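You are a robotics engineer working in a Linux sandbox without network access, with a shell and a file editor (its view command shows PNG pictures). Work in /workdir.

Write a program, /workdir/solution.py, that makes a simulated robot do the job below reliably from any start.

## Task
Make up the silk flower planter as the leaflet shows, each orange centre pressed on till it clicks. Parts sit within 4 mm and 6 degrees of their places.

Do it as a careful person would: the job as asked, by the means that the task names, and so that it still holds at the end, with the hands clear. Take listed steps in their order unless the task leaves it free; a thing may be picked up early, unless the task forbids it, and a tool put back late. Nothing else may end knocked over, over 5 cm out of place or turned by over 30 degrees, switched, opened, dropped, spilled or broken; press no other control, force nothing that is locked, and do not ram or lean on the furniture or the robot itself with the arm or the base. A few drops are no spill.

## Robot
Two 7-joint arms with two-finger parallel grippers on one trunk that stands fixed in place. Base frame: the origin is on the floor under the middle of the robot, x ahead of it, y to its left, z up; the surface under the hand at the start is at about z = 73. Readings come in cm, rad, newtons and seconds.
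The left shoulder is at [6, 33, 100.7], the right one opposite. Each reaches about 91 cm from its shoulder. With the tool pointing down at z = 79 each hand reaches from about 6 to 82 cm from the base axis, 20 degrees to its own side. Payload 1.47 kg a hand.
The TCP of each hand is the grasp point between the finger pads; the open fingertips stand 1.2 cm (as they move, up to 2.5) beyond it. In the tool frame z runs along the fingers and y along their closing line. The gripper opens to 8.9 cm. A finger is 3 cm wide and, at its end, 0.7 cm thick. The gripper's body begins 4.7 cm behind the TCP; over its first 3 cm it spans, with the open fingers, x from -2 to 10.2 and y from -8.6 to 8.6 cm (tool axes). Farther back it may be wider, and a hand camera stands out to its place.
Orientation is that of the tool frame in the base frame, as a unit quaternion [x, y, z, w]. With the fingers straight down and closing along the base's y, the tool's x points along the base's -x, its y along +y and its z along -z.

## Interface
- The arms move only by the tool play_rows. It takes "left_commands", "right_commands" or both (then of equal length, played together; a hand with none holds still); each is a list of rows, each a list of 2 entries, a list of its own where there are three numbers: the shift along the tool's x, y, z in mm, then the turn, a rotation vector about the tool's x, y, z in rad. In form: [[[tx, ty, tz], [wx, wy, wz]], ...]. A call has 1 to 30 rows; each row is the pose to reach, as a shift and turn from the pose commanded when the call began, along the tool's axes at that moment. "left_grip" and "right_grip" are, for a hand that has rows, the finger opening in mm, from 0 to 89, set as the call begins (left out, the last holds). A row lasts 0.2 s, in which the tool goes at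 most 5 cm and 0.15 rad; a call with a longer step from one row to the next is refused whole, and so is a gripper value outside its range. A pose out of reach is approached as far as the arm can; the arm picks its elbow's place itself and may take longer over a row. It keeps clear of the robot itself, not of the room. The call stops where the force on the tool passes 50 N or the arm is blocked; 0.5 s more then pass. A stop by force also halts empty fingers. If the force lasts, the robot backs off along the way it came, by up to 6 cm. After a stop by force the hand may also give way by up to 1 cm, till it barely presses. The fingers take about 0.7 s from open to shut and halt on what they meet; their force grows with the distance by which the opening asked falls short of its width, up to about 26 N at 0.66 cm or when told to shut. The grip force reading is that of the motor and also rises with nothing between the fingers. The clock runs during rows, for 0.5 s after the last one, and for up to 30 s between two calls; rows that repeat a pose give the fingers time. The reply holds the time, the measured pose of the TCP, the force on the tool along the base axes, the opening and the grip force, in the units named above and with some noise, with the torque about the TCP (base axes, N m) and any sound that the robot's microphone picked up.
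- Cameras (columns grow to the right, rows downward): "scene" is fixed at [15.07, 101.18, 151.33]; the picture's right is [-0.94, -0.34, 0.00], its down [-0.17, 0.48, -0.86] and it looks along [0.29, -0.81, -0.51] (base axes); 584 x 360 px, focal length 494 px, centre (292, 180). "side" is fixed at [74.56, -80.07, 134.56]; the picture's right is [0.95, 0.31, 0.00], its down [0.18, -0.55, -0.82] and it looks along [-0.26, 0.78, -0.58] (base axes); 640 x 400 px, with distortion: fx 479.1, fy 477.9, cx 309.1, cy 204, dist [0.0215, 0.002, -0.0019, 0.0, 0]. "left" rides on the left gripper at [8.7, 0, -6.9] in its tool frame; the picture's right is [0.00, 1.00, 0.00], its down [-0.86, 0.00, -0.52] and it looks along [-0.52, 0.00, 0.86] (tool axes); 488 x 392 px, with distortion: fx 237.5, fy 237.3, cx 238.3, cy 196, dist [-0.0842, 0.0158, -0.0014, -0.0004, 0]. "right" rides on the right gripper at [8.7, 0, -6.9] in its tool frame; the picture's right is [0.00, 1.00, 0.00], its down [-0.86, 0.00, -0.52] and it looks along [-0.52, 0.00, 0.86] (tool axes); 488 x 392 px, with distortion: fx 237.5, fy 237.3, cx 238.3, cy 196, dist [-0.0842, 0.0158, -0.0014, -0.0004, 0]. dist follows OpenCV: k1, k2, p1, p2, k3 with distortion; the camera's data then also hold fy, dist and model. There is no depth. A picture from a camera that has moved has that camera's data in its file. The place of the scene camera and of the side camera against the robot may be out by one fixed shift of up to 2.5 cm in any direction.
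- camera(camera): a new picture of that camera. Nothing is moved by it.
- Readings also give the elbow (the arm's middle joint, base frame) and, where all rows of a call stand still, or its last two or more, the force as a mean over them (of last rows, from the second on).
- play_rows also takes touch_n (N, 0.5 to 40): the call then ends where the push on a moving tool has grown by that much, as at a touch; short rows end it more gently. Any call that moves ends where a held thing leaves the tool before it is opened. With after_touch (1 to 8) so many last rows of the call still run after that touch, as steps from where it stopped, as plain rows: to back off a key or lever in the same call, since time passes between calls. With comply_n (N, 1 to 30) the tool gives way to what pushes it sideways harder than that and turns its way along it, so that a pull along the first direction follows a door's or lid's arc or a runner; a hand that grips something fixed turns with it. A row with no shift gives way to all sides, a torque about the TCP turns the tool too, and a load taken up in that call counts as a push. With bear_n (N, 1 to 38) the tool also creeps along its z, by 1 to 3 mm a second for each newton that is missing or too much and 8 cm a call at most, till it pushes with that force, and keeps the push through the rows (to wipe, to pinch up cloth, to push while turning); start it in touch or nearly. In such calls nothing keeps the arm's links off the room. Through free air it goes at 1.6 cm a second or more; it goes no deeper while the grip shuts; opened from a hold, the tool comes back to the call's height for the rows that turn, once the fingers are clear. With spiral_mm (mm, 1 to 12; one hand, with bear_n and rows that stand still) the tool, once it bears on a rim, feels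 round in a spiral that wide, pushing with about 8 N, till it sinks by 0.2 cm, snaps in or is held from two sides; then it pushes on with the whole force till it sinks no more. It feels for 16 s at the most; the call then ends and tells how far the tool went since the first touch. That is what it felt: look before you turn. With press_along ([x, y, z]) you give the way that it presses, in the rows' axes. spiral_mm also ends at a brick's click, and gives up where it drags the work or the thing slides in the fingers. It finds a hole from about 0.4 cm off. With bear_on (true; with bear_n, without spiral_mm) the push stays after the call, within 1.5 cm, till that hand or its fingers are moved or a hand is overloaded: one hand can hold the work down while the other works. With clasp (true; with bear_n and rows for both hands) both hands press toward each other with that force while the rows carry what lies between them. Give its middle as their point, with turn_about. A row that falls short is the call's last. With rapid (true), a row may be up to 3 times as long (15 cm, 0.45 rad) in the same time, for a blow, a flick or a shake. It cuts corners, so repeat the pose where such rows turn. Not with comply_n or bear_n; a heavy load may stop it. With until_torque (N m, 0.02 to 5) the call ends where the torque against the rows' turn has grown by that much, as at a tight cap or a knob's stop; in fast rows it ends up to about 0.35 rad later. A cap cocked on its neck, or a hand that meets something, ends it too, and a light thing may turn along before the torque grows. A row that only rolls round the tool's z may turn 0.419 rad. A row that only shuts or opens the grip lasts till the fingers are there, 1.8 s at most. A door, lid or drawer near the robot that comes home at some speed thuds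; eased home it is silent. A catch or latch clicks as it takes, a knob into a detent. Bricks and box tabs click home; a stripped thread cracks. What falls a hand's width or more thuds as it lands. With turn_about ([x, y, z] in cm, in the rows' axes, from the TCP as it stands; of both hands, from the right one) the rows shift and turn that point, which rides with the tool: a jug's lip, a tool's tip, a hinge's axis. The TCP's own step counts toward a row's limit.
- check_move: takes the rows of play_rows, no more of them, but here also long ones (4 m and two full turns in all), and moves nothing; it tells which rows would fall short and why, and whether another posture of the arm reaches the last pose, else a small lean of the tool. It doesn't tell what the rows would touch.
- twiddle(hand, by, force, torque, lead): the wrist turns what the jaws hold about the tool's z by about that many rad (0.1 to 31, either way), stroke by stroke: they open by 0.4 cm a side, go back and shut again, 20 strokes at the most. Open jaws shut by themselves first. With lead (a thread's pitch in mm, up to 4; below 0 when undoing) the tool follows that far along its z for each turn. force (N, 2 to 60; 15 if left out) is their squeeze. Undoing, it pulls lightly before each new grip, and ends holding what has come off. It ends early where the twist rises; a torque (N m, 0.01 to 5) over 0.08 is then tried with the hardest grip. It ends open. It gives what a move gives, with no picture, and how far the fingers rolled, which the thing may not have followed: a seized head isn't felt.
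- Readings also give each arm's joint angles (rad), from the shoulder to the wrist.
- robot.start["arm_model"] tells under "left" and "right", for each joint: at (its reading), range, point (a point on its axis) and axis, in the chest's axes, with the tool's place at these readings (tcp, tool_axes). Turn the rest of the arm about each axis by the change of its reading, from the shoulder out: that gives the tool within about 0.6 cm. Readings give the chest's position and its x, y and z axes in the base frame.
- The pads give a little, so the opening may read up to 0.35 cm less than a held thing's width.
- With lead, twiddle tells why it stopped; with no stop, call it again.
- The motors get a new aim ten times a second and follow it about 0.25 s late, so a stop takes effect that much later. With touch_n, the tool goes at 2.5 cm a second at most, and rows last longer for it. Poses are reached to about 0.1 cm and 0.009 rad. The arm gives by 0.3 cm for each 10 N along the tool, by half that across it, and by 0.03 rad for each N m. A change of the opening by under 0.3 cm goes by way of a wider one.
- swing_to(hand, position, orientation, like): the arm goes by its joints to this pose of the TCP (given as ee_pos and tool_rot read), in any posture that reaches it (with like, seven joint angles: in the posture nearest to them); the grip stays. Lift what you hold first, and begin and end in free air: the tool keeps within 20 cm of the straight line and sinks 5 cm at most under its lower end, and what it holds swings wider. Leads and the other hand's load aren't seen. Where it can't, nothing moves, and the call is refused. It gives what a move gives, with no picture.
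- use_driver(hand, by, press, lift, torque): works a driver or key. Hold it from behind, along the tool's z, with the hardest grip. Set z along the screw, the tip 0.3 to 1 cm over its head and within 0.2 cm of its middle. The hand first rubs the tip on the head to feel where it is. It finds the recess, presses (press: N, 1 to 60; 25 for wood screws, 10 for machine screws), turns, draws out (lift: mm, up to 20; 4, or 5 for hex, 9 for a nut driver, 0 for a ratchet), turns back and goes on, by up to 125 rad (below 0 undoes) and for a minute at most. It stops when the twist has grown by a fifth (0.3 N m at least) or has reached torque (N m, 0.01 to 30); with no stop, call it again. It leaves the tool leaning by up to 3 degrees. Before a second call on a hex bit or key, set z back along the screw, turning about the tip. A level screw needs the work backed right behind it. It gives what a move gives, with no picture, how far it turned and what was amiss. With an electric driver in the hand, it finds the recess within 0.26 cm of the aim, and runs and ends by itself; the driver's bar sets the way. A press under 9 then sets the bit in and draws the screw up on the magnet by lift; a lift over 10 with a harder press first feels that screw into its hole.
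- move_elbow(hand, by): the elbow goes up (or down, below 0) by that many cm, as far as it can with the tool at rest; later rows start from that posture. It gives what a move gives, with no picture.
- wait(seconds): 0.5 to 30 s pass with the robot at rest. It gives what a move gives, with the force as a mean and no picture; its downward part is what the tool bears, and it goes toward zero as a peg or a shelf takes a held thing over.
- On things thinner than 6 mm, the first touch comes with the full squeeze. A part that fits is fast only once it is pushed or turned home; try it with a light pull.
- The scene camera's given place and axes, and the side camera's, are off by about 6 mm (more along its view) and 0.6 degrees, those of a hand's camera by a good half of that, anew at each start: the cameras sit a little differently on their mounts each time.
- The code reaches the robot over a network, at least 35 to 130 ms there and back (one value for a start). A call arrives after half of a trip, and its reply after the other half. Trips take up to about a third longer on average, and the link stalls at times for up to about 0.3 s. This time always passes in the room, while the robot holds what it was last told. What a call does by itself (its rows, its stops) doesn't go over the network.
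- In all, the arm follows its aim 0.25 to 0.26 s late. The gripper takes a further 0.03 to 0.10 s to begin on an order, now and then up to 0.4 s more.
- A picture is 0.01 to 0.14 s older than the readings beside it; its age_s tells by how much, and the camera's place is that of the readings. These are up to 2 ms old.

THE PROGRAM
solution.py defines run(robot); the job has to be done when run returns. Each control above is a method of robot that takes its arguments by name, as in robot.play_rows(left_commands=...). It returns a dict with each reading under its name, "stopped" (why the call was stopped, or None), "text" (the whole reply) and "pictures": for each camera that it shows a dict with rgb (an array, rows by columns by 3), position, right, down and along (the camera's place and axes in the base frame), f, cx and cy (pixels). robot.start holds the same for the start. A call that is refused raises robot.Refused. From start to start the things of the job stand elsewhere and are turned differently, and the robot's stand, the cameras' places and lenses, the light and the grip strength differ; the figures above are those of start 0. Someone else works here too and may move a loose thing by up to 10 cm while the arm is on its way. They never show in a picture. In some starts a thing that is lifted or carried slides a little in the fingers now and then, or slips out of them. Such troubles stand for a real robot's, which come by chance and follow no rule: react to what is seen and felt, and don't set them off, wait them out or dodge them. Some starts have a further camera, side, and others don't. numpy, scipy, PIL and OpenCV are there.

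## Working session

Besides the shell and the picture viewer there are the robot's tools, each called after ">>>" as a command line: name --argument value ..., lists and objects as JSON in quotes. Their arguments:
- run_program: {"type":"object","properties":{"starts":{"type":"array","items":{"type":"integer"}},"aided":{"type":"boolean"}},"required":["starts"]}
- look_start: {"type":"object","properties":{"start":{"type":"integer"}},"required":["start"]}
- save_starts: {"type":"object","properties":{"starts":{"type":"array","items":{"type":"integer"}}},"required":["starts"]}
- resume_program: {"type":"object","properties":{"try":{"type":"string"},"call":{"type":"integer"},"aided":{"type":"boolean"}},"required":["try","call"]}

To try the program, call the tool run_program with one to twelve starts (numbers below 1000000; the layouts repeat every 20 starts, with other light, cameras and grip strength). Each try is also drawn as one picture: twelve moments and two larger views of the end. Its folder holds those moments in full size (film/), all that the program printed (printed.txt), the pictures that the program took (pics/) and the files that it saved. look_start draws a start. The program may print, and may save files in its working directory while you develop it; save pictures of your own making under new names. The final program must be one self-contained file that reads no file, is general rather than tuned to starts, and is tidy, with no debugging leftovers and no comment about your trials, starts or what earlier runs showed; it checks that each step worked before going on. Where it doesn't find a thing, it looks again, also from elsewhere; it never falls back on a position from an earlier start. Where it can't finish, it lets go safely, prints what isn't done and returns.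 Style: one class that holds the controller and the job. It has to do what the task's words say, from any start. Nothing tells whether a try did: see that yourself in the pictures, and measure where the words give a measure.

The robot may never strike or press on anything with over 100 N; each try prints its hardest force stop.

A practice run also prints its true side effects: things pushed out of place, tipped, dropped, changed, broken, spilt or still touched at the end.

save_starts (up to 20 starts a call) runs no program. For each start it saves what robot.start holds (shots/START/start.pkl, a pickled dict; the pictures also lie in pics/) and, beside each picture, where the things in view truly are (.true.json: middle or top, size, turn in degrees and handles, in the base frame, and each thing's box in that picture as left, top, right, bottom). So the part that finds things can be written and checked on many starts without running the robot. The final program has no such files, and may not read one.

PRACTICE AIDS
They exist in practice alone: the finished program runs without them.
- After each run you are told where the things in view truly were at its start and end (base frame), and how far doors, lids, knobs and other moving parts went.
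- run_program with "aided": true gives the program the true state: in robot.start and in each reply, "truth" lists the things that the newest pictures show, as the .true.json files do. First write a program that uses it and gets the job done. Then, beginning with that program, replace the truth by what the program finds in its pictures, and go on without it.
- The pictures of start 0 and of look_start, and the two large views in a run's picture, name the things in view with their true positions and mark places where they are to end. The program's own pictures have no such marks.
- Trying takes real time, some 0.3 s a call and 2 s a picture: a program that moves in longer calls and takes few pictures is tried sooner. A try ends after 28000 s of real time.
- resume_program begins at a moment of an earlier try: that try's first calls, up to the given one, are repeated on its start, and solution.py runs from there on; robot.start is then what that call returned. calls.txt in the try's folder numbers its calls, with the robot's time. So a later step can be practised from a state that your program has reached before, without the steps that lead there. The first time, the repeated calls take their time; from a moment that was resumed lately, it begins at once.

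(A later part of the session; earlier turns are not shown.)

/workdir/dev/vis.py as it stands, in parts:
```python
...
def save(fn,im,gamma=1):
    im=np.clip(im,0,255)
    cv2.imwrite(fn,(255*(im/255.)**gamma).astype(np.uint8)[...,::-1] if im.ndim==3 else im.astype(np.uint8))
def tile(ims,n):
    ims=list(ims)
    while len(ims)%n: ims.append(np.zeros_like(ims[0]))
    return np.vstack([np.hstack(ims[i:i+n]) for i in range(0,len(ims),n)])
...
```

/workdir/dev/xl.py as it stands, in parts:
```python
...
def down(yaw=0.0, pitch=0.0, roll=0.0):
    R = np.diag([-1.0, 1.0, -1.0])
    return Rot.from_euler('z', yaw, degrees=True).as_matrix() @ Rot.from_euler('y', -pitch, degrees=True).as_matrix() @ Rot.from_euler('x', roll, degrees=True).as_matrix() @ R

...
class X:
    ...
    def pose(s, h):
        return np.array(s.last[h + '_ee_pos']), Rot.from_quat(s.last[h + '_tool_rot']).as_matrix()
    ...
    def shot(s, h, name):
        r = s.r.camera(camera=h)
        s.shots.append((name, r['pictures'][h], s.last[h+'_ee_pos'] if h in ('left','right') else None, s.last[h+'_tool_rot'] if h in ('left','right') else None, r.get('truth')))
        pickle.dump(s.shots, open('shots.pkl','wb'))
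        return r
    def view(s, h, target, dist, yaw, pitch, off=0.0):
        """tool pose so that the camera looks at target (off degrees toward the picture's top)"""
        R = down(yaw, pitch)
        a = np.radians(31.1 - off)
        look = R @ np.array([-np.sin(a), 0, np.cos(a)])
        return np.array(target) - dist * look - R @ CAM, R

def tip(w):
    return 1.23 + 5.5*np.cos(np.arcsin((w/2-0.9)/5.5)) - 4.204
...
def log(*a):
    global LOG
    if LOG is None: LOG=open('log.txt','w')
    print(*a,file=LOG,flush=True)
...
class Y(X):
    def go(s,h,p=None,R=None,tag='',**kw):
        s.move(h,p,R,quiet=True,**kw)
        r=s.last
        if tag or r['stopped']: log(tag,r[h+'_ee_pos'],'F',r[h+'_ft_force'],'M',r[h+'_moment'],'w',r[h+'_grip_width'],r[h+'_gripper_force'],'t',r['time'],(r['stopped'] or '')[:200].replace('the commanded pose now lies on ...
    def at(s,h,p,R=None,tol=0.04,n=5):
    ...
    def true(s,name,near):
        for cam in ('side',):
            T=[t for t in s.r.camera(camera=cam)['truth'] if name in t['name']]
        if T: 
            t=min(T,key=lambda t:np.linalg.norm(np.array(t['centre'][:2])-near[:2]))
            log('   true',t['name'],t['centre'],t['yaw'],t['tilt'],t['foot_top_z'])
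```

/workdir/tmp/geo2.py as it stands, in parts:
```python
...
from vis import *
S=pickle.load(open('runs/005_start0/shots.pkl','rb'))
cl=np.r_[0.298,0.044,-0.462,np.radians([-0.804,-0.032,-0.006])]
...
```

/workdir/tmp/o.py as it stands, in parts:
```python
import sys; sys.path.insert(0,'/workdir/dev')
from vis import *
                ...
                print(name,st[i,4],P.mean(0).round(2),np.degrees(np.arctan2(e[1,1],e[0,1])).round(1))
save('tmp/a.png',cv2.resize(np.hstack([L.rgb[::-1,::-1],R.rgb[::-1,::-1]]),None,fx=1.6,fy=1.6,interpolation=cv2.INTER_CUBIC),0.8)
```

>>> run_program --starts '[15]' --aided true

```text
start 15: the program ran to its end; ended at 142 s after 107 calls; force stops 0; side effects: flo leaves0 is still touched; picture: runs/006_start15/film.png
truly, at the start (base frame, cm): flower planter middle [49.3, -6.0, 75.4], turned -90.0 degrees; flower stem middle [47.4, 14.0, 80.0], turned -90.0 degrees; leaf pair middle [38.3, 25.2, 73.7], turned -103.0 degrees; flower calyx middle [40.6, -16.5, 73.5], turned -55.0 degrees; large pink petal cup middle [61.6, -34.8, 74.0], turned 157.0 degrees; small pink petal cup middle [39.4, -23.3, 74.0], turned -109.0 degrees; flower stem middle [51.2, 14.0, 80.0], turned -90.0 degrees; leaf pair middle [69.2, 28.4, 73.7], turned 120.0 degrees; flower calyx middle [36.3, 7.2, 73.5], turned 84.0 degrees; large yellow petal cup middle [35.3, -33.2, 74.0], turned 159.0 degrees; small yellow petal cup middle [26.9, -0.4, 74.0], turned -51.0 degrees; flower stem middle [55.0, 14.0, 80.0], turned -90.0 degrees; leaf pair middle [28.4, 22.7, 73.7], turned -13.0 degrees; flower calyx middle [34.5, -12.6, 73.5], turned -94.0 degrees; large purple petal cup middle [53.7, -25.4, 74.0], turned -66.0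 degrees; small purple petal cup middle [45.9, -36.3, 74.0], turned 50.0 degrees
truly, at the end (base frame, cm): flower planter middle [49.3, -6.0, 75.4], turned -90.0 degrees; flower stem middle [50.1, -6.0, 81.0], turned -90.0 degrees; leaf pair middle [50.2, -6.0, 92.3], turned -90.0 degrees; flower calyx middle [40.6, -16.5, 73.5], turned -55.0 degrees; large pink petal cup middle [61.6, -34.8, 74.0], turned 157.0 degrees; small pink petal cup middle [39.4, -23.3, 74.0], turned -109.0 degrees; flower stem middle [51.2, 14.0, 80.0], turned -90.0 degrees; leaf pair middle [69.2, 28.4, 73.7], turned 120.0 degrees; flower calyx middle [36.3, 7.2, 73.5], turned 84.0 degrees; large yellow petal cup middle [35.3, -33.2, 74.0], turned 159.0 degrees; small yellow petal cup middle [26.9, -0.4, 74.0], turned -51.0 degrees; flower stem middle [55.1, 14.0, 80.0], turned -90.0 degrees; leaf pair middle [28.4, 22.7, 73.7], turned -13.0 degrees; flower calyx middle [34.5, -12.6, 73.5], turned -94.0 degrees; large purple petal cup middle [53.7, -25.4, 74.0], turned -66.0 degrees; small purple petal cup middle [45.9, -36.3, 74.0], turned 50.0 degrees
```

```bash
cd /workdir; cat runs/006_start15/log.txt; tail -2 runs/006_start15/calls.txt; cat > dev/show.py <<'EOF'
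import sys; sys.path.insert(0,'/workdir/dev')
from vis import *
S=pickle.load(open(sys.argv[1]+'/shots.pkl','rb'))
ims=[]
for s in S:
    im=cv2.resize(s[1]['rgb'][::-1,::-1][10:290,110:390],None,fx=1.7,fy=1.7,interpolation=cv2.INTER_CUBIC).copy()
    cv2.putText(im,s[0],(5,20),0,0.6,(255,255,0),1); ims.append(im)
save('tmp/a.png',tile(ims,min(4,len(ims))),0.7)
EOF
python3 dev/show.py runs/006_start15
```

```text
bow grip [53.73, 20.8, 79.75] F [0.2, -0.4, 0.0] M [0.0, -0.02, -0.02] w 1.59 25.6 t 13.2  {}
bow lift [53.81, 20.83, 82.85] F [0.7, 0.0, 0.3] M [0.0, 0.01, -0.01] w 1.59 25.5 t 14.4  {}
bow (0, 0.3) above [ 46.78 -10.18  85.11]
   down [46.85, -10.18, 84.56] F [-0.3, 0.9, -0.2] M [0.01, -0.03, -0.06] w 1.59 26.2 t 22.8 stopped in row 8 (left hand): touch;  {}
bow (0, 0.2) above [ 46.73 -10.36  84.8 ]
   down [46.73, -10.37, 84.32] F [0.3, -0.5, 1.9] M [-0.06, -0.04, 0.03] w 1.59 26.0 t 33.0 stopped in row 9 (left hand): touch;  {}
bow (0, 0.12) above [ 46.78 -10.31  84.9 ]
   down [46.78, -10.43, 84.31] F [-0.3, -0.3, -0.6] M [-0.07, 0.04, 0.01] w 1.59 26.0 t 42.4 stopped in row 10 (left hand): touch;  {}
bow (0.12, 0) above [ 46.86 -10.49  84.91]
   down [46.91, -10.53, 84.41] F [0.7, 0.6, 0.5] M [0.03, 0.04, 0.0] w 1.59 25.9 t 51.5 stopped in row 8 (left hand): touch;  {}
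bow (0, 0) above [ 46.65 -10.48  84.92]
   down [46.75, -10.5, 83.49] F [-0.8, -0.2, 1.0] M [-0.01, -0.01, 0.01] w 1.59 25.4 t 62.0  {}
bow seat [46.71, -10.49, 81.24] F [0.4, 1.0, 0.2] M [-0.03, 0.02, 0.0] w 1.59 25.9 t 65.4 stopped in row 13 (left hand): touch;  {}
stem grip [47.5, 13.95, 83.84] F [0.4, 0.9, 0.6] M [0.02, -0.03, -0.01] w 0.89 25.9 t 75.8  {}
stem lift [47.56, 14.0, 86.68] F [0.0, -0.6, 0.1] M [-0.05, -0.02, 0.02] w 0.89 25.8 t 77.0  {}
stem (0, 0.3) above [50.13 -5.83 88.45]
   down [50.15, -5.81, 88.0] F [-0.2, -0.5, 0.4] M [-0.06, -0.02, 0.01] w 0.89 26.0 t 85.7 stopped in row 8 (left hand): touch;  {}
stem (0, 0.2) above [50.12 -5.89 88.45]
   down [50.13, -5.88, 87.13] F [1.0, -1.0, -0.5] M [-0.04, -0.01, 0.01] w 0.89 25.4 t 94.5  {}
stem (0, 0.12) above [50.15 -6.01 88.43]
   down [50.13, -5.96, 87.84] F [1.0, 0.3, -0.2] M [0.02, 0.0, -0.02] w 0.89 25.8 t 104.0 stopped in row 9 (left hand): touch;  {}
stem (0.12, 0) above [50.27 -6.18 88.49]
   down [50.19, -6.13, 87.96] F [-1.1, 0.5, 0.2] M [0.01, 0.05, 0.01] w 0.89 26.3 t 113.1 stopped in row 8 (left hand): touch;  {}
stem (0, 0) above [50.15 -6.13 88.48]
   down [50.17, -6.07, 87.86] F [1.0, 0.6, -0.3] M [-0.01, 0.01, 0.0] w 0.89 26.0 t 121.7 stopped in row 10 (left hand): touch;  {}
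stem seat [50.17, -6.11, 84.82] F [0.6, -0.3, 1.6] M [0.04, -0.01, 0.01] w 0.89 26.0 t 125.9 stopped in row 18 (left hand): touch;  {}
   true flower stem [50.1, -6.0, 81.0] -90.0 0 [74.5, 87.5]
leaf grip [38.36, 25.15, 75.58] F [-0.4, 0.3, 3.4] M [-0.03, 0.03, -0.02] w 1.83 25.8 t 135.7  {}
leaf lift [38.37, 25.21, 78.48] F [0.6, -0.7, -1.1] M [0.01, 0.0, 0.03] w 1.83 26.2 t 136.9  {}
106 141.8 s play_rows
107 141.9 s camera
```

View /workdir/tmp/a.png

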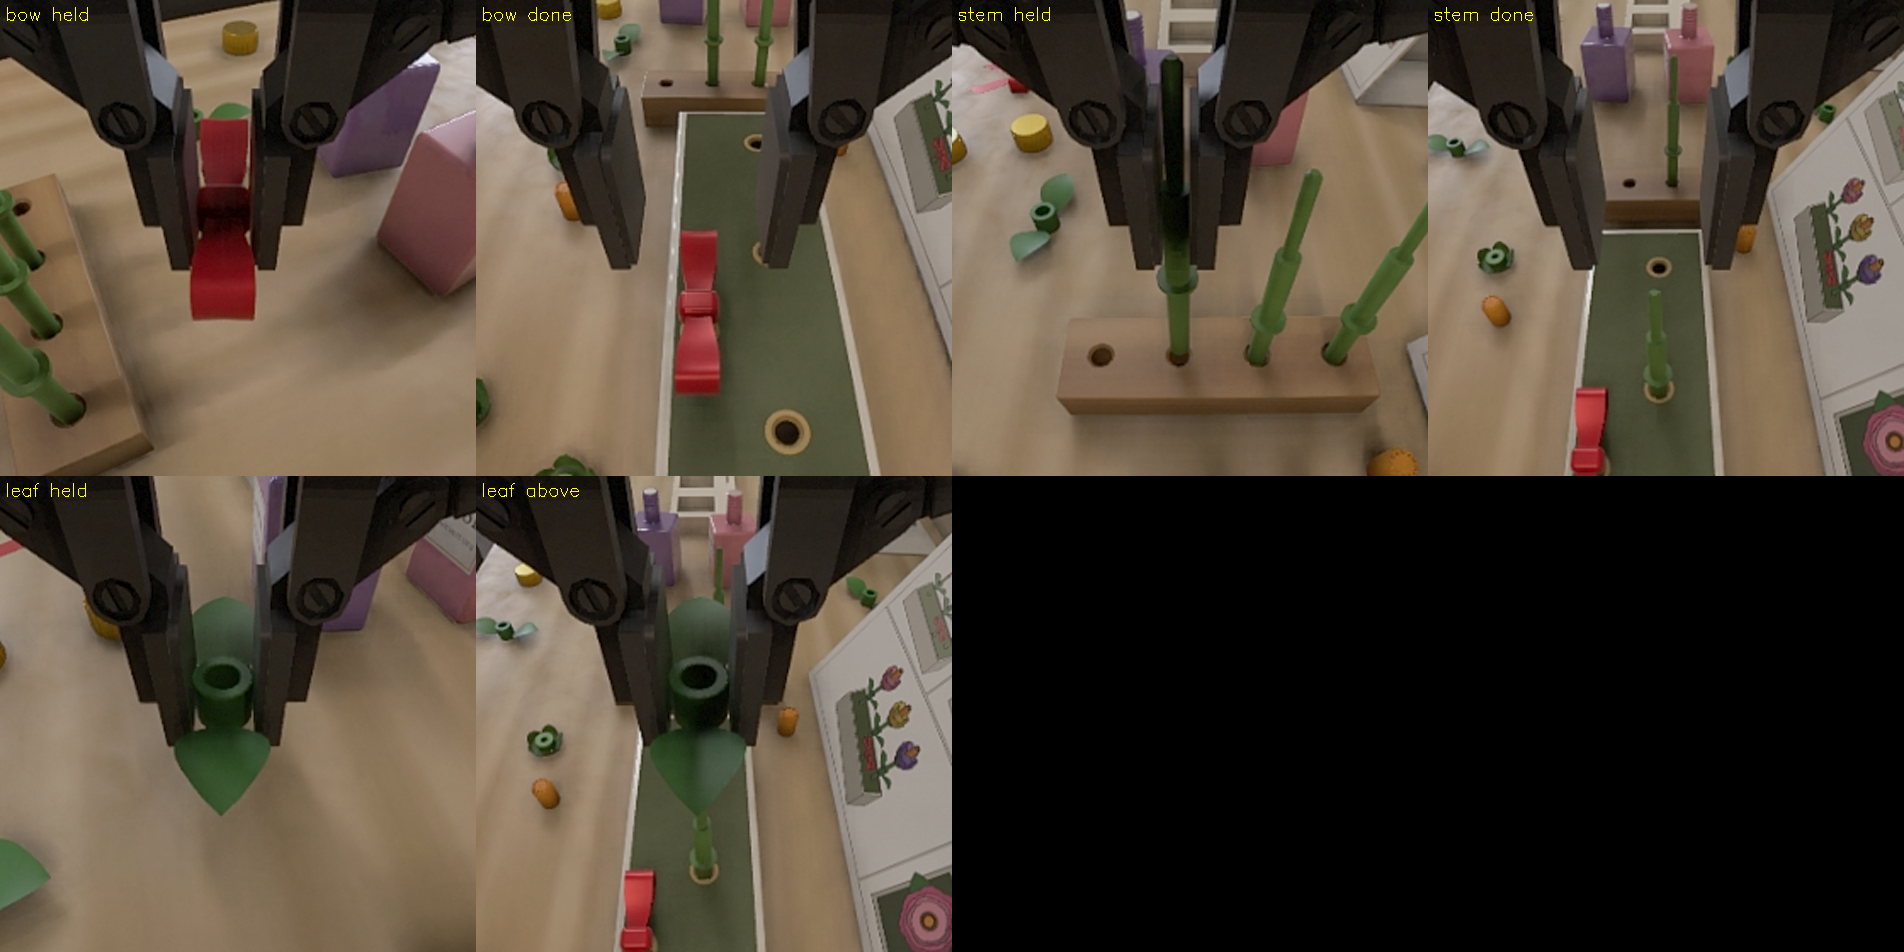

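```bash
cd /workdir; cat > solution.py <<'EOF'
import sys; sys.path.insert(0,'/workdir/dev')
from xl import *
def run(robot):
    x = Y.__new__(Y); x.r=robot; x.shots=[]; x.last=robot.wait(seconds=0.5); x.cmd={h:x.pose(h) for h in ('left','right')}
    h='left'
    S=[50.15,-6.07]
    def obs(tag,t=None):
        x.shot('right',tag)
    p,R=x.view('right',[50,-6,85],24,25,48,12)
    x.go('right',p,R,tag='obs')
    def pick(xy,yaw,ztip,w,opening,tag):
        x.go(h,[*x.cmd[h][0][:2],95])
        x.go(h,[*xy,95],down(yaw),grip=opening*10)
        x.go(h,[*xy,ztip+tip(w)+3],hold=1)
        x.at(h,[*xy,ztip+tip(w)],tol=0.05)
        x.go(h,grip=0,tag=tag+' grip')
        x.go(h,[*xy,ztip+tip(w)+3],step=1,tag=tag+' lift')
        x.shot(h,tag+' held')
        x.go(h,[*xy,95])
    def probe(xy,yaw,z0,z1,offs,tag,f=3):
        x.go(h,[*xy,95],down(yaw))
        for o in offs:
            x.at(h,[xy[0]+o[0],xy[1]+o[1],z0],n=3,tol=0.05)
            log(tag,o,'above',x.pose(h)[0].round(2))
            x.go(h,[xy[0]+o[0],xy[1]+o[1],z1],step=0.1,touch_n=f,tag='   down')
            if o is offs[-1]: break
            p=x.cmd[h][0]
            x.go(h,[p[0],p[1],z0],step=1)
    probe(S,90,90.6,82.3,[(0,0)],'leaf')
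    obs('leaf down')
    p=x.cmd[h][0]
    x.go(h,[p[0],p[1],82.0],step=0.2,touch_n=5,tag='leaf seat')
    obs('leaf seat')
    x.go(h,grip=30); x.go(h,[*S,93],step=2); x.true('leaf',S); x.true('stem',S); obs('leaf done')
    pick([36.35,7.15],45,73.15,3.3,5,'calyx')
    OFF=[(0,0.3),(0,0.2),(0.15,0),(0,-0.1),(0,0)]
    z=87.5+0.15+tip(3.3)
    probe(S,45,z+0.5,z-1.0,OFF,'calyx')
    obs('calyx down')
    x.true('calyx',S); x.true('stem',S)
EOF
```

```text
(no output)
```

>>> resume_program --try "runs/006_start15" --call 107 --aided true

```text
start 15: the program ran to its end; ended at 207 s after 50 calls; force stops 0; side effects: flo calyx1 is still touched; picture: runs/007_start15/film.png
truly, at the start (base frame, cm): flower planter middle [49.3, -6.0, 75.4], turned -90.0 degrees; flower stem middle [47.4, 14.0, 80.0], turned -90.0 degrees; leaf pair middle [38.3, 25.2, 73.7], turned -103.0 degrees; flower calyx middle [40.6, -16.5, 73.5], turned -55.0 degrees; large pink petal cup middle [61.6, -34.8, 74.0], turned 157.0 degrees; small pink petal cup middle [39.4, -23.3, 74.0], turned -109.0 degrees; flower stem middle [51.2, 14.0, 80.0], turned -90.0 degrees; leaf pair middle [69.2, 28.4, 73.7], turned 120.0 degrees; flower calyx middle [36.3, 7.2, 73.5], turned 84.0 degrees; large yellow petal cup middle [35.3, -33.2, 74.0], turned 159.0 degrees; small yellow petal cup middle [26.9, -0.4, 74.0], turned -51.0 degrees; flower stem middle [55.0, 14.0, 80.0], turned -90.0 degrees; leaf pair middle [28.4, 22.7, 73.7], turned -13.0 degrees; flower calyx middle [34.5, -12.6, 73.5], turned -94.0 degrees; large purple petal cup middle [53.7, -25.4, 74.0], turned -66.0 degrees; small purple petal cup middle [45.9, -36.3, 74.0], turned 50.0 degrees
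truly, at the end (base frame, cm): flower planter middle [49.3, -6.0, 75.4], turned -90.0 degrees; flower stem middle [50.1, -6.0, 81.0], turned -90.0 degrees; leaf pair middle [50.2, -6.1, 80.8], turned -90.0 degrees; flower calyx middle [40.6, -16.5, 73.5], turned -55.0 degrees; large pink petal cup middle [61.6, -34.8, 74.0], turned 157.0 degrees; small pink petal cup middle [39.4, -23.3, 74.0], turned -109.0 degrees; flower stem middle [51.3, 14.0, 80.0], turned -90.0 degrees; leaf pair middle [69.2, 28.4, 73.7], turned 120.0 degrees; flower calyx middle [50.2, -6.1, 87.1], turned 83.0 degrees; large yellow petal cup middle [35.3, -33.2, 74.0], turned 159.0 degrees; small yellow petal cup middle [26.9, -0.4, 74.0], turned -51.0 degrees; flower stem middle [55.1, 14.0, 80.0], turned -90.0 degrees; leaf pair middle [28.4, 22.7, 73.7], turned -13.0 degrees; flower calyx middle [34.5, -12.6, 73.5], turned -94.0 degrees; large purple petal cup middle [53.7, -25.4, 74.0], turned -66.0 degrees; small purple petal cup middle [45.9, -36.3, 74.0], turned 50.0 degrees
```

```bash
cd /workdir; d=$(ls -d runs/* | tail -1); echo $d; cat $d/log.txt; tail -1 $d/calls.txt; python3 dev/show.py $d
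```

```text
runs/007_start15
obs [39.81, -10.81, 96.23] F [-0.1, 0.2, 0.1] M [-0.02, 0.03, -0.01] w 8.88 0.1 t 146.5  {}
leaf (0, 0) above [50.11 -6.08 90.48]
   down [50.19, -6.12, 82.84] F [-0.6, -0.5, 0.5] M [-0.01, 0.01, 0.02] w 1.81 25.6 t 158.1 stopped in row 30 (left hand): touch;  {}
leaf seat [50.14, -6.14, 82.84] F [0.3, -0.4, 1.7] M [-0.01, 0.0, 0.0] w 1.81 26.0 t 159.6 stopped in row 4 (left hand): touch;  {}
   true leaf pair [50.1, -6.0, 80.8] -90.0 0 [80.1, 81.5]
   true flower stem [50.1, -6.0, 81.0] -90.0 0 [74.5, 87.5]
calyx grip [36.39, 7.11, 75.61] F [0.2, 0.2, 0.8] M [0.01, -0.02, -0.02] w 3.26 26.5 t 172.6  {}
calyx lift [36.47, 7.22, 78.53] F [-1.1, 0.8, 1.1] M [0.0, -0.01, -0.01] w 3.26 25.5 t 173.8  {}
calyx (0, 0.3) above [50.19 -5.74 90.46]
   down [50.38, -5.75, 90.08] F [0.3, 0.2, 0.4] M [0.01, 0.02, 0.0] w 3.26 25.6 t 180.8 stopped in row 8 (left hand): touch;  {}
calyx (0, 0.2) above [50.15 -5.82 90.6 ]
   down [50.19, -5.83, 89.07] F [0.2, 0.3, -0.9] M [0.0, -0.04, -0.01] w 3.26 26.2 t 187.1  {}
calyx (0.15, 0) above [50.29 -6.09 90.65]
   down [50.23, -6.05, 89.03] F [0.0, 0.0, 0.2] M [0.03, -0.01, 0.0] w 3.26 26.1 t 193.8  {}
calyx (0, -0.1) above [50.1  -6.17 90.68]
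   down [50.23, -6.23, 90.08] F [0.4, -0.8, 0.2] M [0.0, -0.03, -0.04] w 3.26 26.2 t 198.9 stopped in row 7 (left hand): touch;  {}
calyx (0, 0) above [50.19 -6.08 90.6 ]
   down [50.24, -6.01, 89.07] F [0.2, -0.4, 0.4] M [0.0, 0.05, -0.02] w 3.26 25.9 t 206.3  {}
   true flower calyx [50.2, -6.0, 87.1] 83.0 1 [86.5, 87.7]
   true flower stem [50.1, -6.0, 81.0] -90.0 0 [74.5, 87.5]
157 206.7 s camera
```

View /workdir/tmp/a.png

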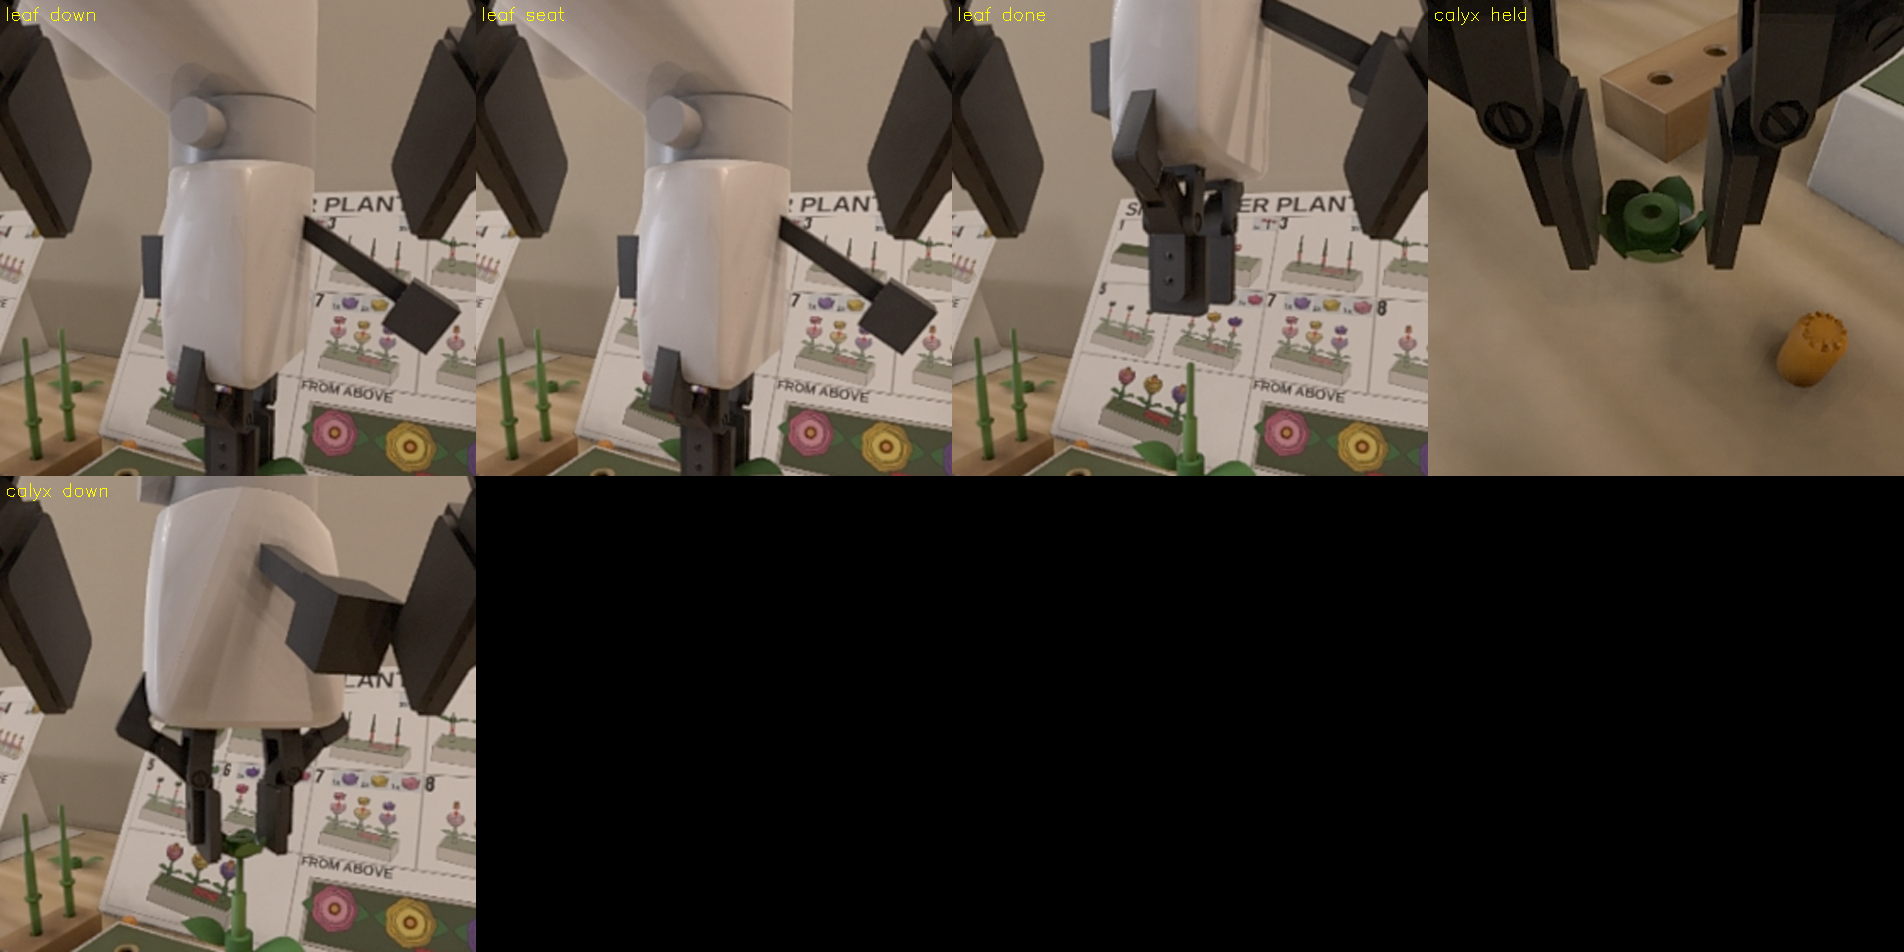

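```bash
cd /workdir; cat > solution.py <<'EOF'
import sys; sys.path.insert(0,'/workdir/dev')
from xl import *
def run(robot):
    x = Y.__new__(Y); x.r=robot; x.shots=[]; x.last=robot.wait(seconds=0.5); x.cmd={h:x.pose(h) for h in ('left','right')}
    h='left'
    S=[50.2,-6.0]
    x.go(h,[*S,86],step=0.15,touch_n=4,tag='calyx seat')
    x.go(h,grip=45); x.go(h,[*S,93],step=2); x.true('calyx',S)
    p,R=x.view('left',[50,-6,85],24,-40,50,4)
    x.go('right',[38,-25,96],down(-10))
    x.go('left',[45,15,100]); x.go('left',p,R,tag='obs')
    def obs(tag,t=None):
        x.shot('left',tag)
    h='right'
    def pick(xy,yaw,ztip,w,opening,tag):
        x.go(h,[*x.cmd[h][0][:2],95])
        x.go(h,[*xy,95],down(yaw),grip=opening*10)
        x.go(h,[*xy,ztip+tip(w)+3],hold=1)
        x.at(h,[*xy,ztip+tip(w)],tol=0.05)
        x.go(h,grip=0,tag=tag+' grip')
        x.go(h,[*xy,ztip+tip(w)+3],step=1,tag=tag+' lift')
        x.shot(h,tag+' held')
        x.go(h,[*xy,95])
    def probe(xy,yaw,z0,z1,offs,tag,f=3):
        x.go(h,[*xy,95],down(yaw))
        for o in offs:
            x.at(h,[xy[0]+o[0],xy[1]+o[1],z0],n=3,tol=0.05)
            log(tag,o,'above',x.pose(h)[0].round(2))
            x.go(h,[xy[0]+o[0],xy[1]+o[1],z1],step=0.1,touch_n=f,tag='   down')
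            if o is offs[-1]: break
            p=x.cmd[h][0]
            x.go(h,[p[0],p[1],z0],step=1)
    S=[50.05,-6.0]
    pick([35.25,-33.2],-20,73.3,5.8,7.2,'large')
    z=87.5-0.3+tip(5.8)+0.6
    probe(S,-10,z+0.5,z-1.0,[(0.35,0)],'large')
    obs('large down'); x.true('large yellow',S); x.true('stem',S)
    x.go(h,bear_n=5,spiral_mm=5,hold=3,tag='spiral')
    log(x.last['text'][-400:])
    obs('large spiral'); x.true('large yellow',S); x.true('stem',S); x.true('planter',S)
    p=x.cmd[h][0]
    x.go(h,[p[0],p[1],86],step=0.15,touch_n=4,tag='large seat')
    x.go(h,grip=70); x.go(h,[*S,93],step=2); x.true('large yellow',S); obs('large done')
    pick([26.85,-0.4],0,73.9,4.1,5.6,'small')
    z=87.5+0.9+tip(4.1)
    probe(S,-10,z+0.5,z-1.0,[(0,0.2),(0,0)],'small')
    p=x.cmd[h][0]
    x.go(h,[p[0],p[1],87],step=0.15,touch_n=4,tag='small seat')
    obs('small seat')
    x.true('small yellow',S)
    x.go(h,grip=52); x.go(h,[*S,93],step=2); x.true('small yellow',S); obs('small done')
    x.go(h,[37.7,1.5,84],down(-10,-10),grip=60,hold=1); x.shot(h,'centre a')
    x.go(h,[37.7,1.5,80],down(-10,0),hold=1); x.shot(h,'centre b')
EOF
```

```text
(no output)
```

>>> resume_program --try "runs/007_start15" --call 157 --aided true

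```text
start 15: the program ran to its end; ended at 307 s after 70 calls; force stops 15, the hardest at 85 N; side effects: none; picture: runs/008_start15/film.png
truly, at the start (base frame, cm): flower planter middle [49.3, -6.0, 75.4], turned -90.0 degrees; flower stem middle [47.4, 14.0, 80.0], turned -90.0 degrees; leaf pair middle [38.3, 25.2, 73.7], turned -103.0 degrees; flower calyx middle [40.6, -16.5, 73.5], turned -55.0 degrees; large pink petal cup middle [61.6, -34.8, 74.0], turned 157.0 degrees; small pink petal cup middle [39.4, -23.3, 74.0], turned -109.0 degrees; flower stem middle [51.2, 14.0, 80.0], turned -90.0 degrees; leaf pair middle [69.2, 28.4, 73.7], turned 120.0 degrees; flower calyx middle [36.3, 7.2, 73.5], turned 84.0 degrees; large yellow petal cup middle [35.3, -33.2, 74.0], turned 159.0 degrees; small yellow petal cup middle [26.9, -0.4, 74.0], turned -51.0 degrees; flower stem middle [55.0, 14.0, 80.0], turned -90.0 degrees; leaf pair middle [28.4, 22.7, 73.7], turned -13.0 degrees; flower calyx middle [34.5, -12.6, 73.5], turned -94.0 degrees; large purple petal cup middle [53.7, -25.4, 74.0], turned -66.0 degrees; small purple petal cup middle [45.9, -36.3, 74.0], turned 50.0 degrees
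truly, at the end (base frame, cm): flower planter middle [49.1, -6.8, 75.4], turned -91.0 degrees; flower stem middle [49.9, -6.7, 81.0], turned -87.0 degrees; leaf pair middle [49.9, -6.7, 80.8], turned -109.0 degrees; flower calyx middle [40.6, -16.5, 73.5], turned -55.0 degrees; large pink petal cup middle [61.6, -34.8, 74.0], turned 157.0 degrees; small pink petal cup middle [39.4, -23.3, 74.0], turned -109.0 degrees; flower stem middle [51.3, 14.0, 80.0], turned -90.0 degrees; leaf pair middle [69.2, 28.4, 73.7], turned 120.0 degrees; flower calyx middle [49.9, -6.7, 84.6], turned 81.0 degrees; large yellow petal cup middle [57.4, -6.7, 74.0], turned 178.0 degrees; small yellow petal cup middle [26.9, -0.4, 74.0], turned -51.0 degrees; flower stem middle [55.1, 14.0, 80.0], turned -90.0 degrees; leaf pair middle [28.4, 22.7, 73.7], turned -13.0 degrees; flower calyx middle [34.5, -12.6, 73.5], turned -94.0 degrees; large purple petal cup middle [53.7, -25.4, 74.0], turned -66.0 degrees; small purple petal cup middle [45.9, -36.3, 74.0], turned 50.0 degrees
```

```bash
cd /workdir; d=$(ls -d runs/* | tail -1); echo $d; cat $d/log.txt; tail -1 $d/calls.txt; python3 dev/show.py $d
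```

```text
runs/008_start15
calyx seat [50.25, -5.97, 87.82] F [2.1, 0.8, 1.1] M [-0.11, 0.1, 0.01] w 3.25 25.9 t 211.5 stopped in row 11 (left hand): touch (hand on the other arm);  {}
   true flower calyx [50.1, -6.0, 84.6] 80.0 0 [84.1, 85.2]
obs [40.39, 2.03, 92.74] F [0.3, 0.1, -0.1] M [-0.02, 0.0, -0.02] w 4.51 0.0 t 221.4  {}
large grip [35.25, -33.24, 75.37] F [0.0, -0.7, 1.1] M [0.0, 0.03, -0.04] w 5.75 25.9 t 230.0  {}
large lift [35.25, -33.28, 78.44] F [1.0, -0.1, 0.4] M [0.0, 0.0, -0.01] w 5.75 26.5 t 231.2  {}
large (0.35, 0) above [50.35 -6.01 90.51]
   down [50.44, -5.91, 89.87] F [-0.6, 0.2, -0.1] M [0.01, -0.04, 0.03] w 5.75 25.9 t 241.8 stopped in row 9 (right hand): touch;  {}
   true large yellow petal cup [50.5, -5.9, 88.5] 169.0 1 [87.4, 89.7]
   true flower stem [50.1, -6.0, 81.0] -89.0 0 [74.5, 87.5]
spiral [50.28, -6.36, 89.83] F [0.6, -0.3, 4.1] M [0.02, 0.0, -0.01] w 5.75 25.9 t 259.3  {'the right tool went since the first touch': [-0.21, -0.46, -0.02]}
.01]
right_grip_width: 5.75
right_gripper_force: 25.9
right_joint angles: [1.456, 0.396, -1.012, 1.951, 0.4, 1.009, -2.707]
right_elbow: [12.05, -19.77, 126.47]
right joints allow a turn about the tool's z of: [6.283, -0.349]
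the right tool went since the first touch: [-0.21, -0.46, -0.02]
chest position: [-0.01, -0.01, 100.69]
chest axes: [[1.0, 0.0, 0.0001], [0.0, 1.0, 0.0], [-0.0001, 0.0, 1.0]]
   true large yellow petal cup [50.3, -6.4, 88.5] 170.0 1 [87.4, 89.7]
   true flower stem [50.0, -6.2, 81.0] -85.0 2 [74.4, 87.5]
   true flower planter [49.3, -6.0, 75.4] -90.0 0 [73.0, 77.8]
large seat [50.26, -6.36, 89.86] F [0.3, 0.2, 1.6] M [-0.02, 0.03, -0.03] w 5.75 26.1 t 261.1 stopped in row 4 (right hand): touch;  {}
   true large yellow petal cup [57.4, -6.7, 74.0] 178.0 180 [73.0, 75.1]
 [35.66, -2.51, 95.45] F [2.7, 5.0, -1.1] M [-0.01, 0.01, -0.09] w 5.71 1.3 t 265.8 stopped in row 6 (left hand): the force on the tool passed its limit at 54 N (the readings are from after the stop) (hand on the other arm); the commanded pose is now the measured one {'stops so far': '1, the hardest at 54 N'}
 [34.02, -0.72, 91.05] F [1.7, -20.9, 14.8] M [1.47, 0.17, -0.26] w 5.98 0.0 t 267.8 stopped in row 5 (right hand): the force on the tool passed its limit at 60 N (the readings are from after the stop) (hand on the other arm); the commanded pose is now the measured one {'stops so far': '2, the hardest at 60 N'}
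 [34.86, -0.51, 91.17] F [3.7, -19.3, 7.1] M [1.34, 0.34, -0.18] w 6.19 0.1 t 268.8 stopped in row 3 (left hand): the force on the tool passed its limit at 77 N (the readings are from after the stop) (hand on the other arm); the commanded pose is now the measured one {'stops so far': '3, the hardest at 77 N'}
 [35.52, 0.34, 91.11] F [1.5, -8.6, 6.8] M [0.76, 0.12, 0.19] w 6.17 0.2 t 269.7 stopped in row 2 (left hand): the arm was blocked (hand on the other arm); the commanded pose is now the measured one {'stops so far': '4, the hardest at 77 N'}
 [35.93, 0.75, 91.48] F [3.3, -2.7, 2.1] M [0.13, 0.27, -0.07] w 6.17 0.0 t 270.7 stopped in row 3 (left hand): the force on the tool passed its limit at 60 N (the readings are from after the stop) (hand on the other arm); the commanded pose is now the measured one {'stops so far': '5, the hardest at 77 N'}
 [35.97, 0.85, 91.37] F [2.9, -5.1, 4.9] M [0.45, 0.27, -0.03] w 6.17 0.0 t 272.4 stopped in row 3 (left hand): the force on the tool passed its limit at 59 N (the readings are from after the stop) (hand on the other arm); the commanded pose is now the measured one {'stops so far': '6, the hardest at 77 N'}
 [35.77, 1.02, 91.14] F [1.9, -2.3, 3.3] M [0.37, 0.2, -0.17] w 6.17 0.1 t 273.5 stopped in row 3 (right hand): the force on the tool passed its limit at 55 N (the readings are from after the stop) (hand on the other arm); the commanded pose is now the measured one {'stops so far': '7, the hardest at 77 N'}
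 [35.3, 0.9, 90.79] F [5.0, -11.3, 5.9] M [0.69, 0.39, 0.06] w 6.21 0.1 t 274.6 stopped in row 3 (left hand): the force on the tool passed its limit at 85 N (the readings are from after the stop) (hand on the other arm); the commanded pose is now the measured one {'stops so far': '8, the hardest at 85 N'}
small grip [35.5, 1.31, 91.09] F [5.1, 8.5, 5.3] M [0.33, 0.24, 0.0] w 2.19 21.2 t 280.2  {'stops so far': '8, the hardest at 85 N'}
small lift [34.59, 1.0, 90.83] F [-6.1, -4.1, 5.4] M [0.42, 0.18, 0.32] w 1.56 21.5 t 281.9 stopped in row 6 (left hand): the force on the tool passed its limit at 62 N (the readings are from after the stop) (hand on the other arm); the commanded pose is now the measured one {'stops so far': '9, the hardest at 85 N'}
 [32.42, -0.16, 92.09] F [5.5, 5.3, -0.3] M [-0.14, 0.55, 0.13] w 0.7 24.3 t 283.2 stopped in row 3 (left hand): the force on the tool passed its limit at 68 N (the readings are from after the stop) (hand on the other arm); the commanded pose is now the measured one {'stops so far': '10, the hardest at 85 N'}
 [34.77, -0.43, 93.05] F [2.3, 0.3, -1.8] M [0.63, 0.3, -0.02] w 0.7 24.1 t 284.4 stopped in row 3 (left hand): the force on the tool passed its limit at 60 N (the readings are from after the stop) (hand on the other arm); the commanded pose is now the measured one {'stops so far': '11, the hardest at 85 N'}
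 [37.47, -0.85, 93.07] F [2.0, 0.6, 0.2] M [0.59, 0.15, -0.08] w 0.62 24.2 t 285.5 stopped in row 4 (left hand): the force on the tool passed its limit at 68 N (the readings are from after the stop) (hand on the other arm); the commanded pose is now the measured one {'stops so far': '12, the hardest at 85 N'}
 [39.73, -1.24, 92.97] F [0.4, -0.9, -0.1] M [0.5, 0.2, -0.01] w 0.61 24.6 t 286.7 stopped in row 3 (left hand): the force on the tool passed its limit at 68 N (the readings are from after the stop) (hand on the other arm); the commanded pose is now the measured one {'stops so far': '13, the hardest at 85 N'}
 [46.76, -4.05, 92.01] F [6.0, -1.8, -0.2] M [0.25, 0.48, 0.23] w 0.0 20.3 t 287.8 stopped in row 3 (left hand): the force on the tool passed its limit at 70 N (the readings are from after the stop) (hand on the other arm); the commanded pose is now the measured one {'stops so far': '14, the hardest at 85 N'}
small (0, 0.2) above [49.41 -5.47 91.2 ]
   down [49.98, -5.85, 89.93] F [0.1, 0.3, -0.9] M [-0.04, -0.01, 0.01] w 0.0 20.7 t 293.3  {'stops so far': '14, the hardest at 85 N'}
small (0, 0) above [50.06 -5.99 91.25]
   down [50.01, -5.96, 89.75] F [0.0, 0.4, 0.8] M [0.03, 0.01, 0.0] w 0.0 20.7 t 299.2  {'stops so far': '14, the hardest at 85 N'}
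small seat [50.08, -5.94, 89.4] F [-0.6, -0.8, 0.8] M [-0.01, 0.02, 0.02] w 0.0 20.9 t 301.0 stopped in row 6 (right hand): touch;  {'stops so far': '14, the hardest at 85 N'}
   true small yellow petal cup [26.9, -0.4, 74.0] -51.0 0 [73.0, 75.1]
   true small yellow petal cup [26.9, -0.4, 74.0] -51.0 0 [73.0, 75.1]
 [43.63, -1.83, 87.62] F [2.9, 0.5, 0.3] M [-0.01, 0.09, -0.12] w 5.98 0.3 t 305.1 stopped in row 5 (left hand): the force on the tool passed its limit at 54 N (the readings are from after the stop) (hand on the other arm); the commanded pose is now the measured one {'stops so far': '15, the hardest at 85 N'}
 [41.97, -0.31, 85.25] F [-0.1, 0.4, -0.1] M [-0.15, -0.03, -0.13] w 5.99 0.1 t 306.4 stopped in row 3 (left hand): the force on the tool passed its limit at 68 N (the readings are from after the stop) (hand on the other arm); the commanded pose is now the measured one {'stops so far': '16, the hardest at 85 N'}
227 306.6 s camera
```

View /workdir/tmp/a.png

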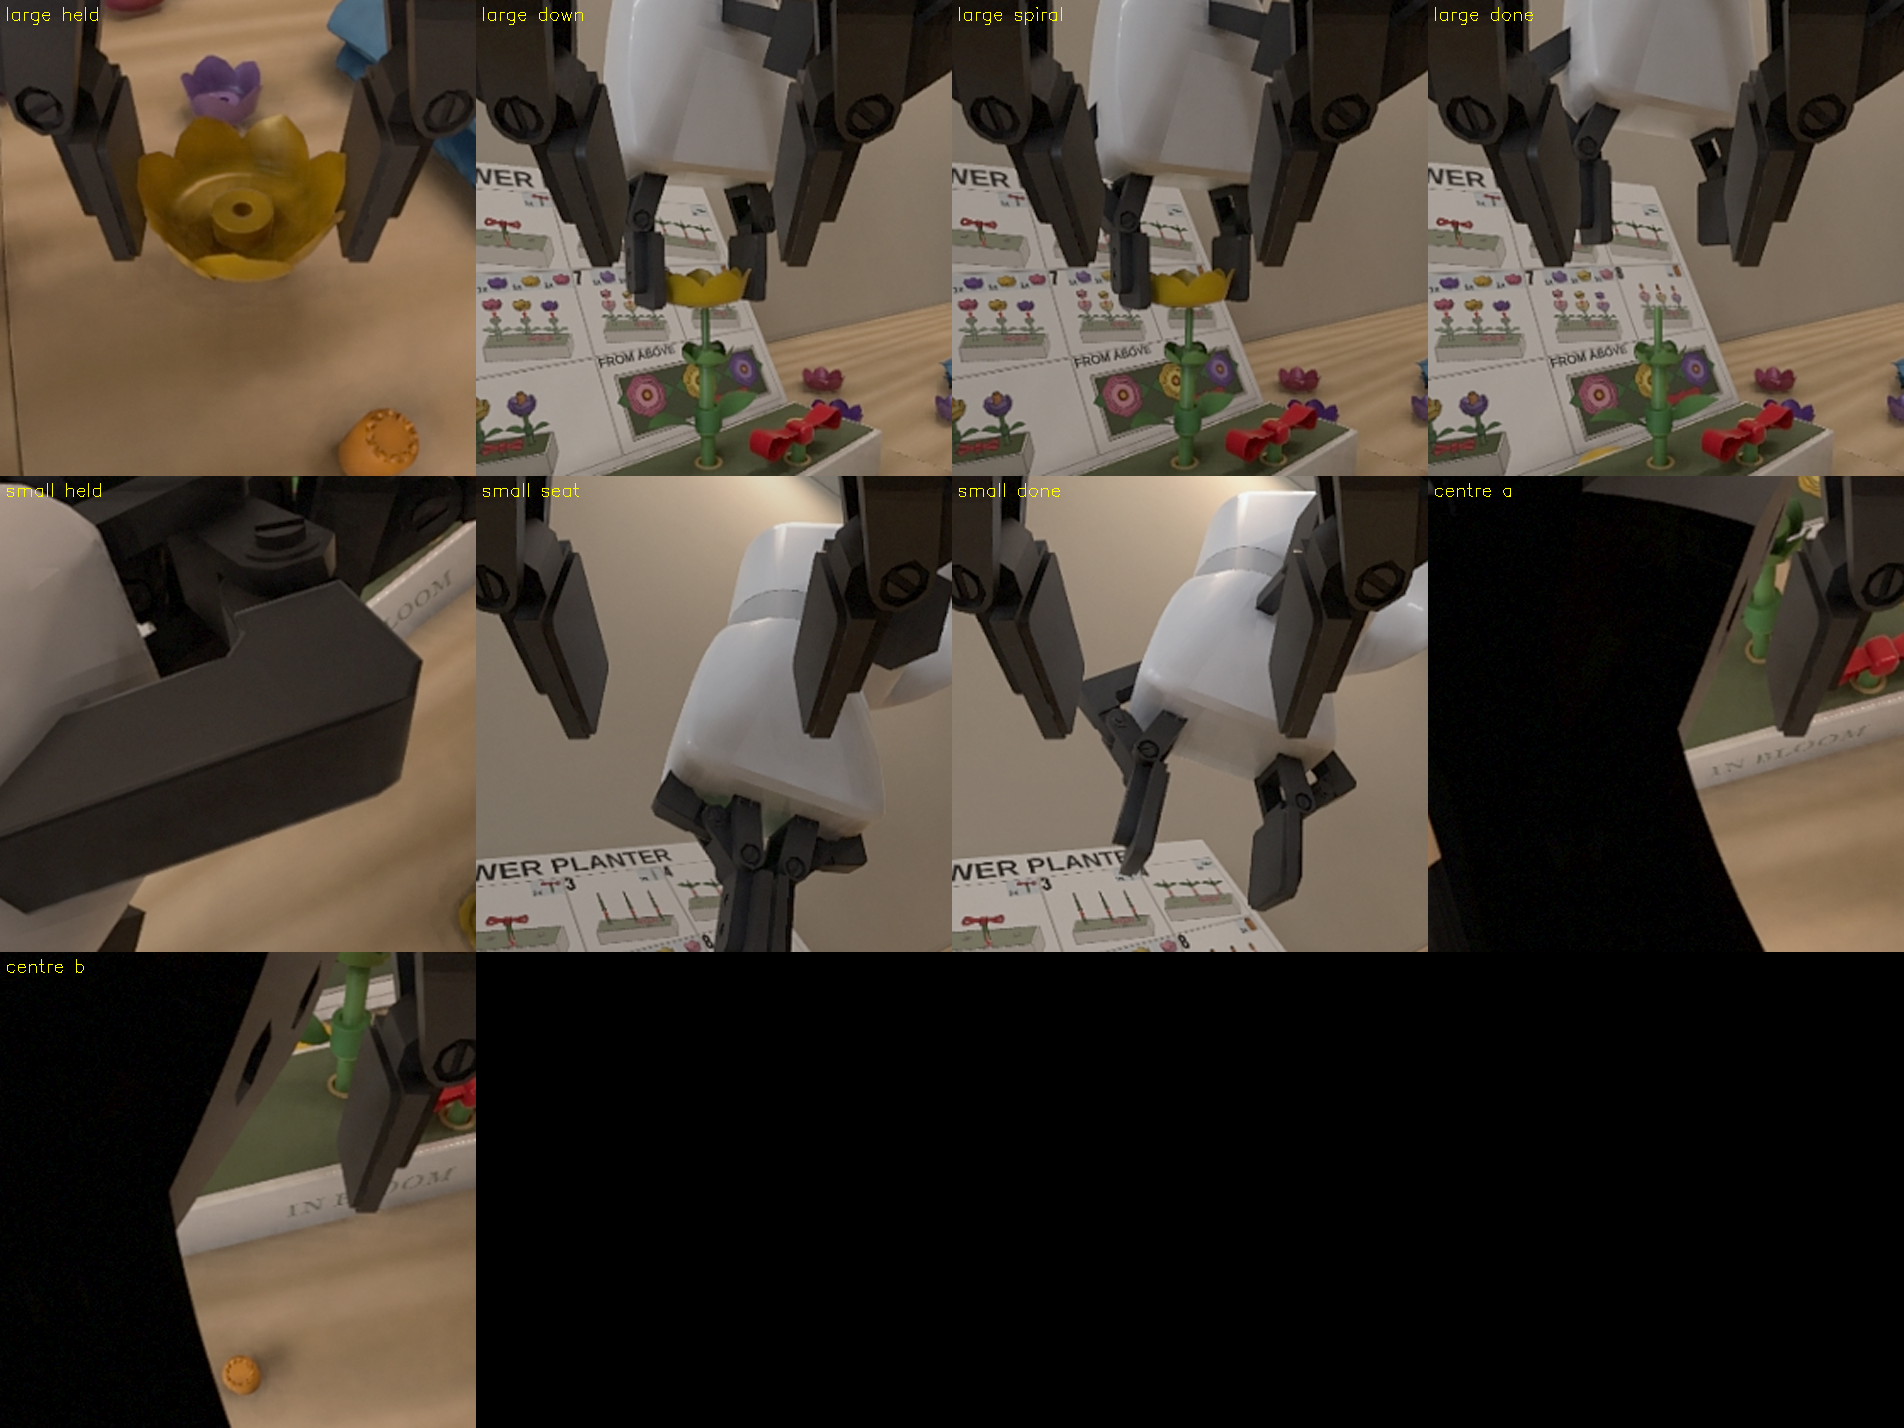

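```bash
cd /workdir; cat > solution.py <<'EOF'
import sys; sys.path.insert(0,'/workdir/dev')
from xl import *
def run(robot):
    x = Y.__new__(Y); x.r=robot; x.shots=[]; x.last=robot.wait(seconds=0.5); x.cmd={h:x.pose(h) for h in ('left','right')}
    h='left'
    S=[50.2,-6.0]
    x.go('right',[30,-30,100],down(-10,20))
    x.go(h,[*S,86],step=0.15,touch_n=4,tag='calyx seat')
    x.go(h,grip=45); x.go(h,[*S,93],step=2); x.true('calyx',S)
    x.go('left',[45,45,100],down(10))
    h='right'
    def pick(xy,yaw,ztip,w,opening,tag):
        x.go(h,[*x.cmd[h][0][:2],95])
        x.go(h,[*xy,95],down(yaw),grip=opening*10)
        x.go(h,[*xy,ztip+tip(w)+3],hold=1)
        x.at(h,[*xy,ztip+tip(w)],tol=0.05)
        x.go(h,grip=0,tag=tag+' grip')
        x.go(h,[*xy,ztip+tip(w)+3],step=1,tag=tag+' lift')
        x.shot(h,tag+' held')
        x.go(h,[*xy,95])
    def probe(xy,yaw,z0,z1,offs,tag,f=3):
        x.go(h,[*xy,95],down(yaw))
        for o in offs:
            x.at(h,[xy[0]+o[0],xy[1]+o[1],z0],n=3,tol=0.05)
            log(tag,o,'above',x.pose(h)[0].round(2))
            x.go(h,[xy[0]+o[0],xy[1]+o[1],z1],step=0.1,touch_n=f,tag='   down')
            if o is offs[-1]: break
            p=x.cmd[h][0]
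            x.go(h,[p[0],p[1],z0],step=1)
    S=[50.05,-6.0]
    pick([35.25,-33.2],-20,73.3,5.8,7.2,'large')
    z=87.5+0.3+tip(5.8)
    probe(S,-10,z+0.5,z-1.0,[(0.2,0),(-0.2,0),(0,0)],'large')
    x.true('large yellow',S); x.true('stem',S)
    p=x.cmd[h][0]
    x.go(h,[p[0],p[1],86],step=0.15,touch_n=4,tag='large seat')
    x.shot(h,'large seat')
    x.go(h,grip=70); x.go(h,[*S,93],step=2); x.true('large yellow',S); x.shot(h,'large done')
    pick([26.85,-0.4],0,73.9,4.1,5.6,'small')
    z=87.5+0.9+tip(4.1)
    probe(S,-10,z+0.5,z-1.0,[(0,0.2),(0,0)],'small')
    p=x.cmd[h][0]
    x.go(h,[p[0],p[1],87],step=0.15,touch_n=4,tag='small seat')
    x.shot(h,'small seat')
    x.true('small yellow',S)
    x.go(h,grip=52); x.go(h,[*S,93],step=2); x.true('small yellow',S); x.shot(h,'small done')
    x.go(h,[37.7,1.5,93]);x.go(h,[37.7,1.5,84],down(-10,-10),grip=60,hold=1); x.shot(h,'centre a')
    x.go(h,[37.7,1.5,79],down(-10,10),hold=1); x.shot(h,'centre b')
EOF
```

```text
(no output)
```

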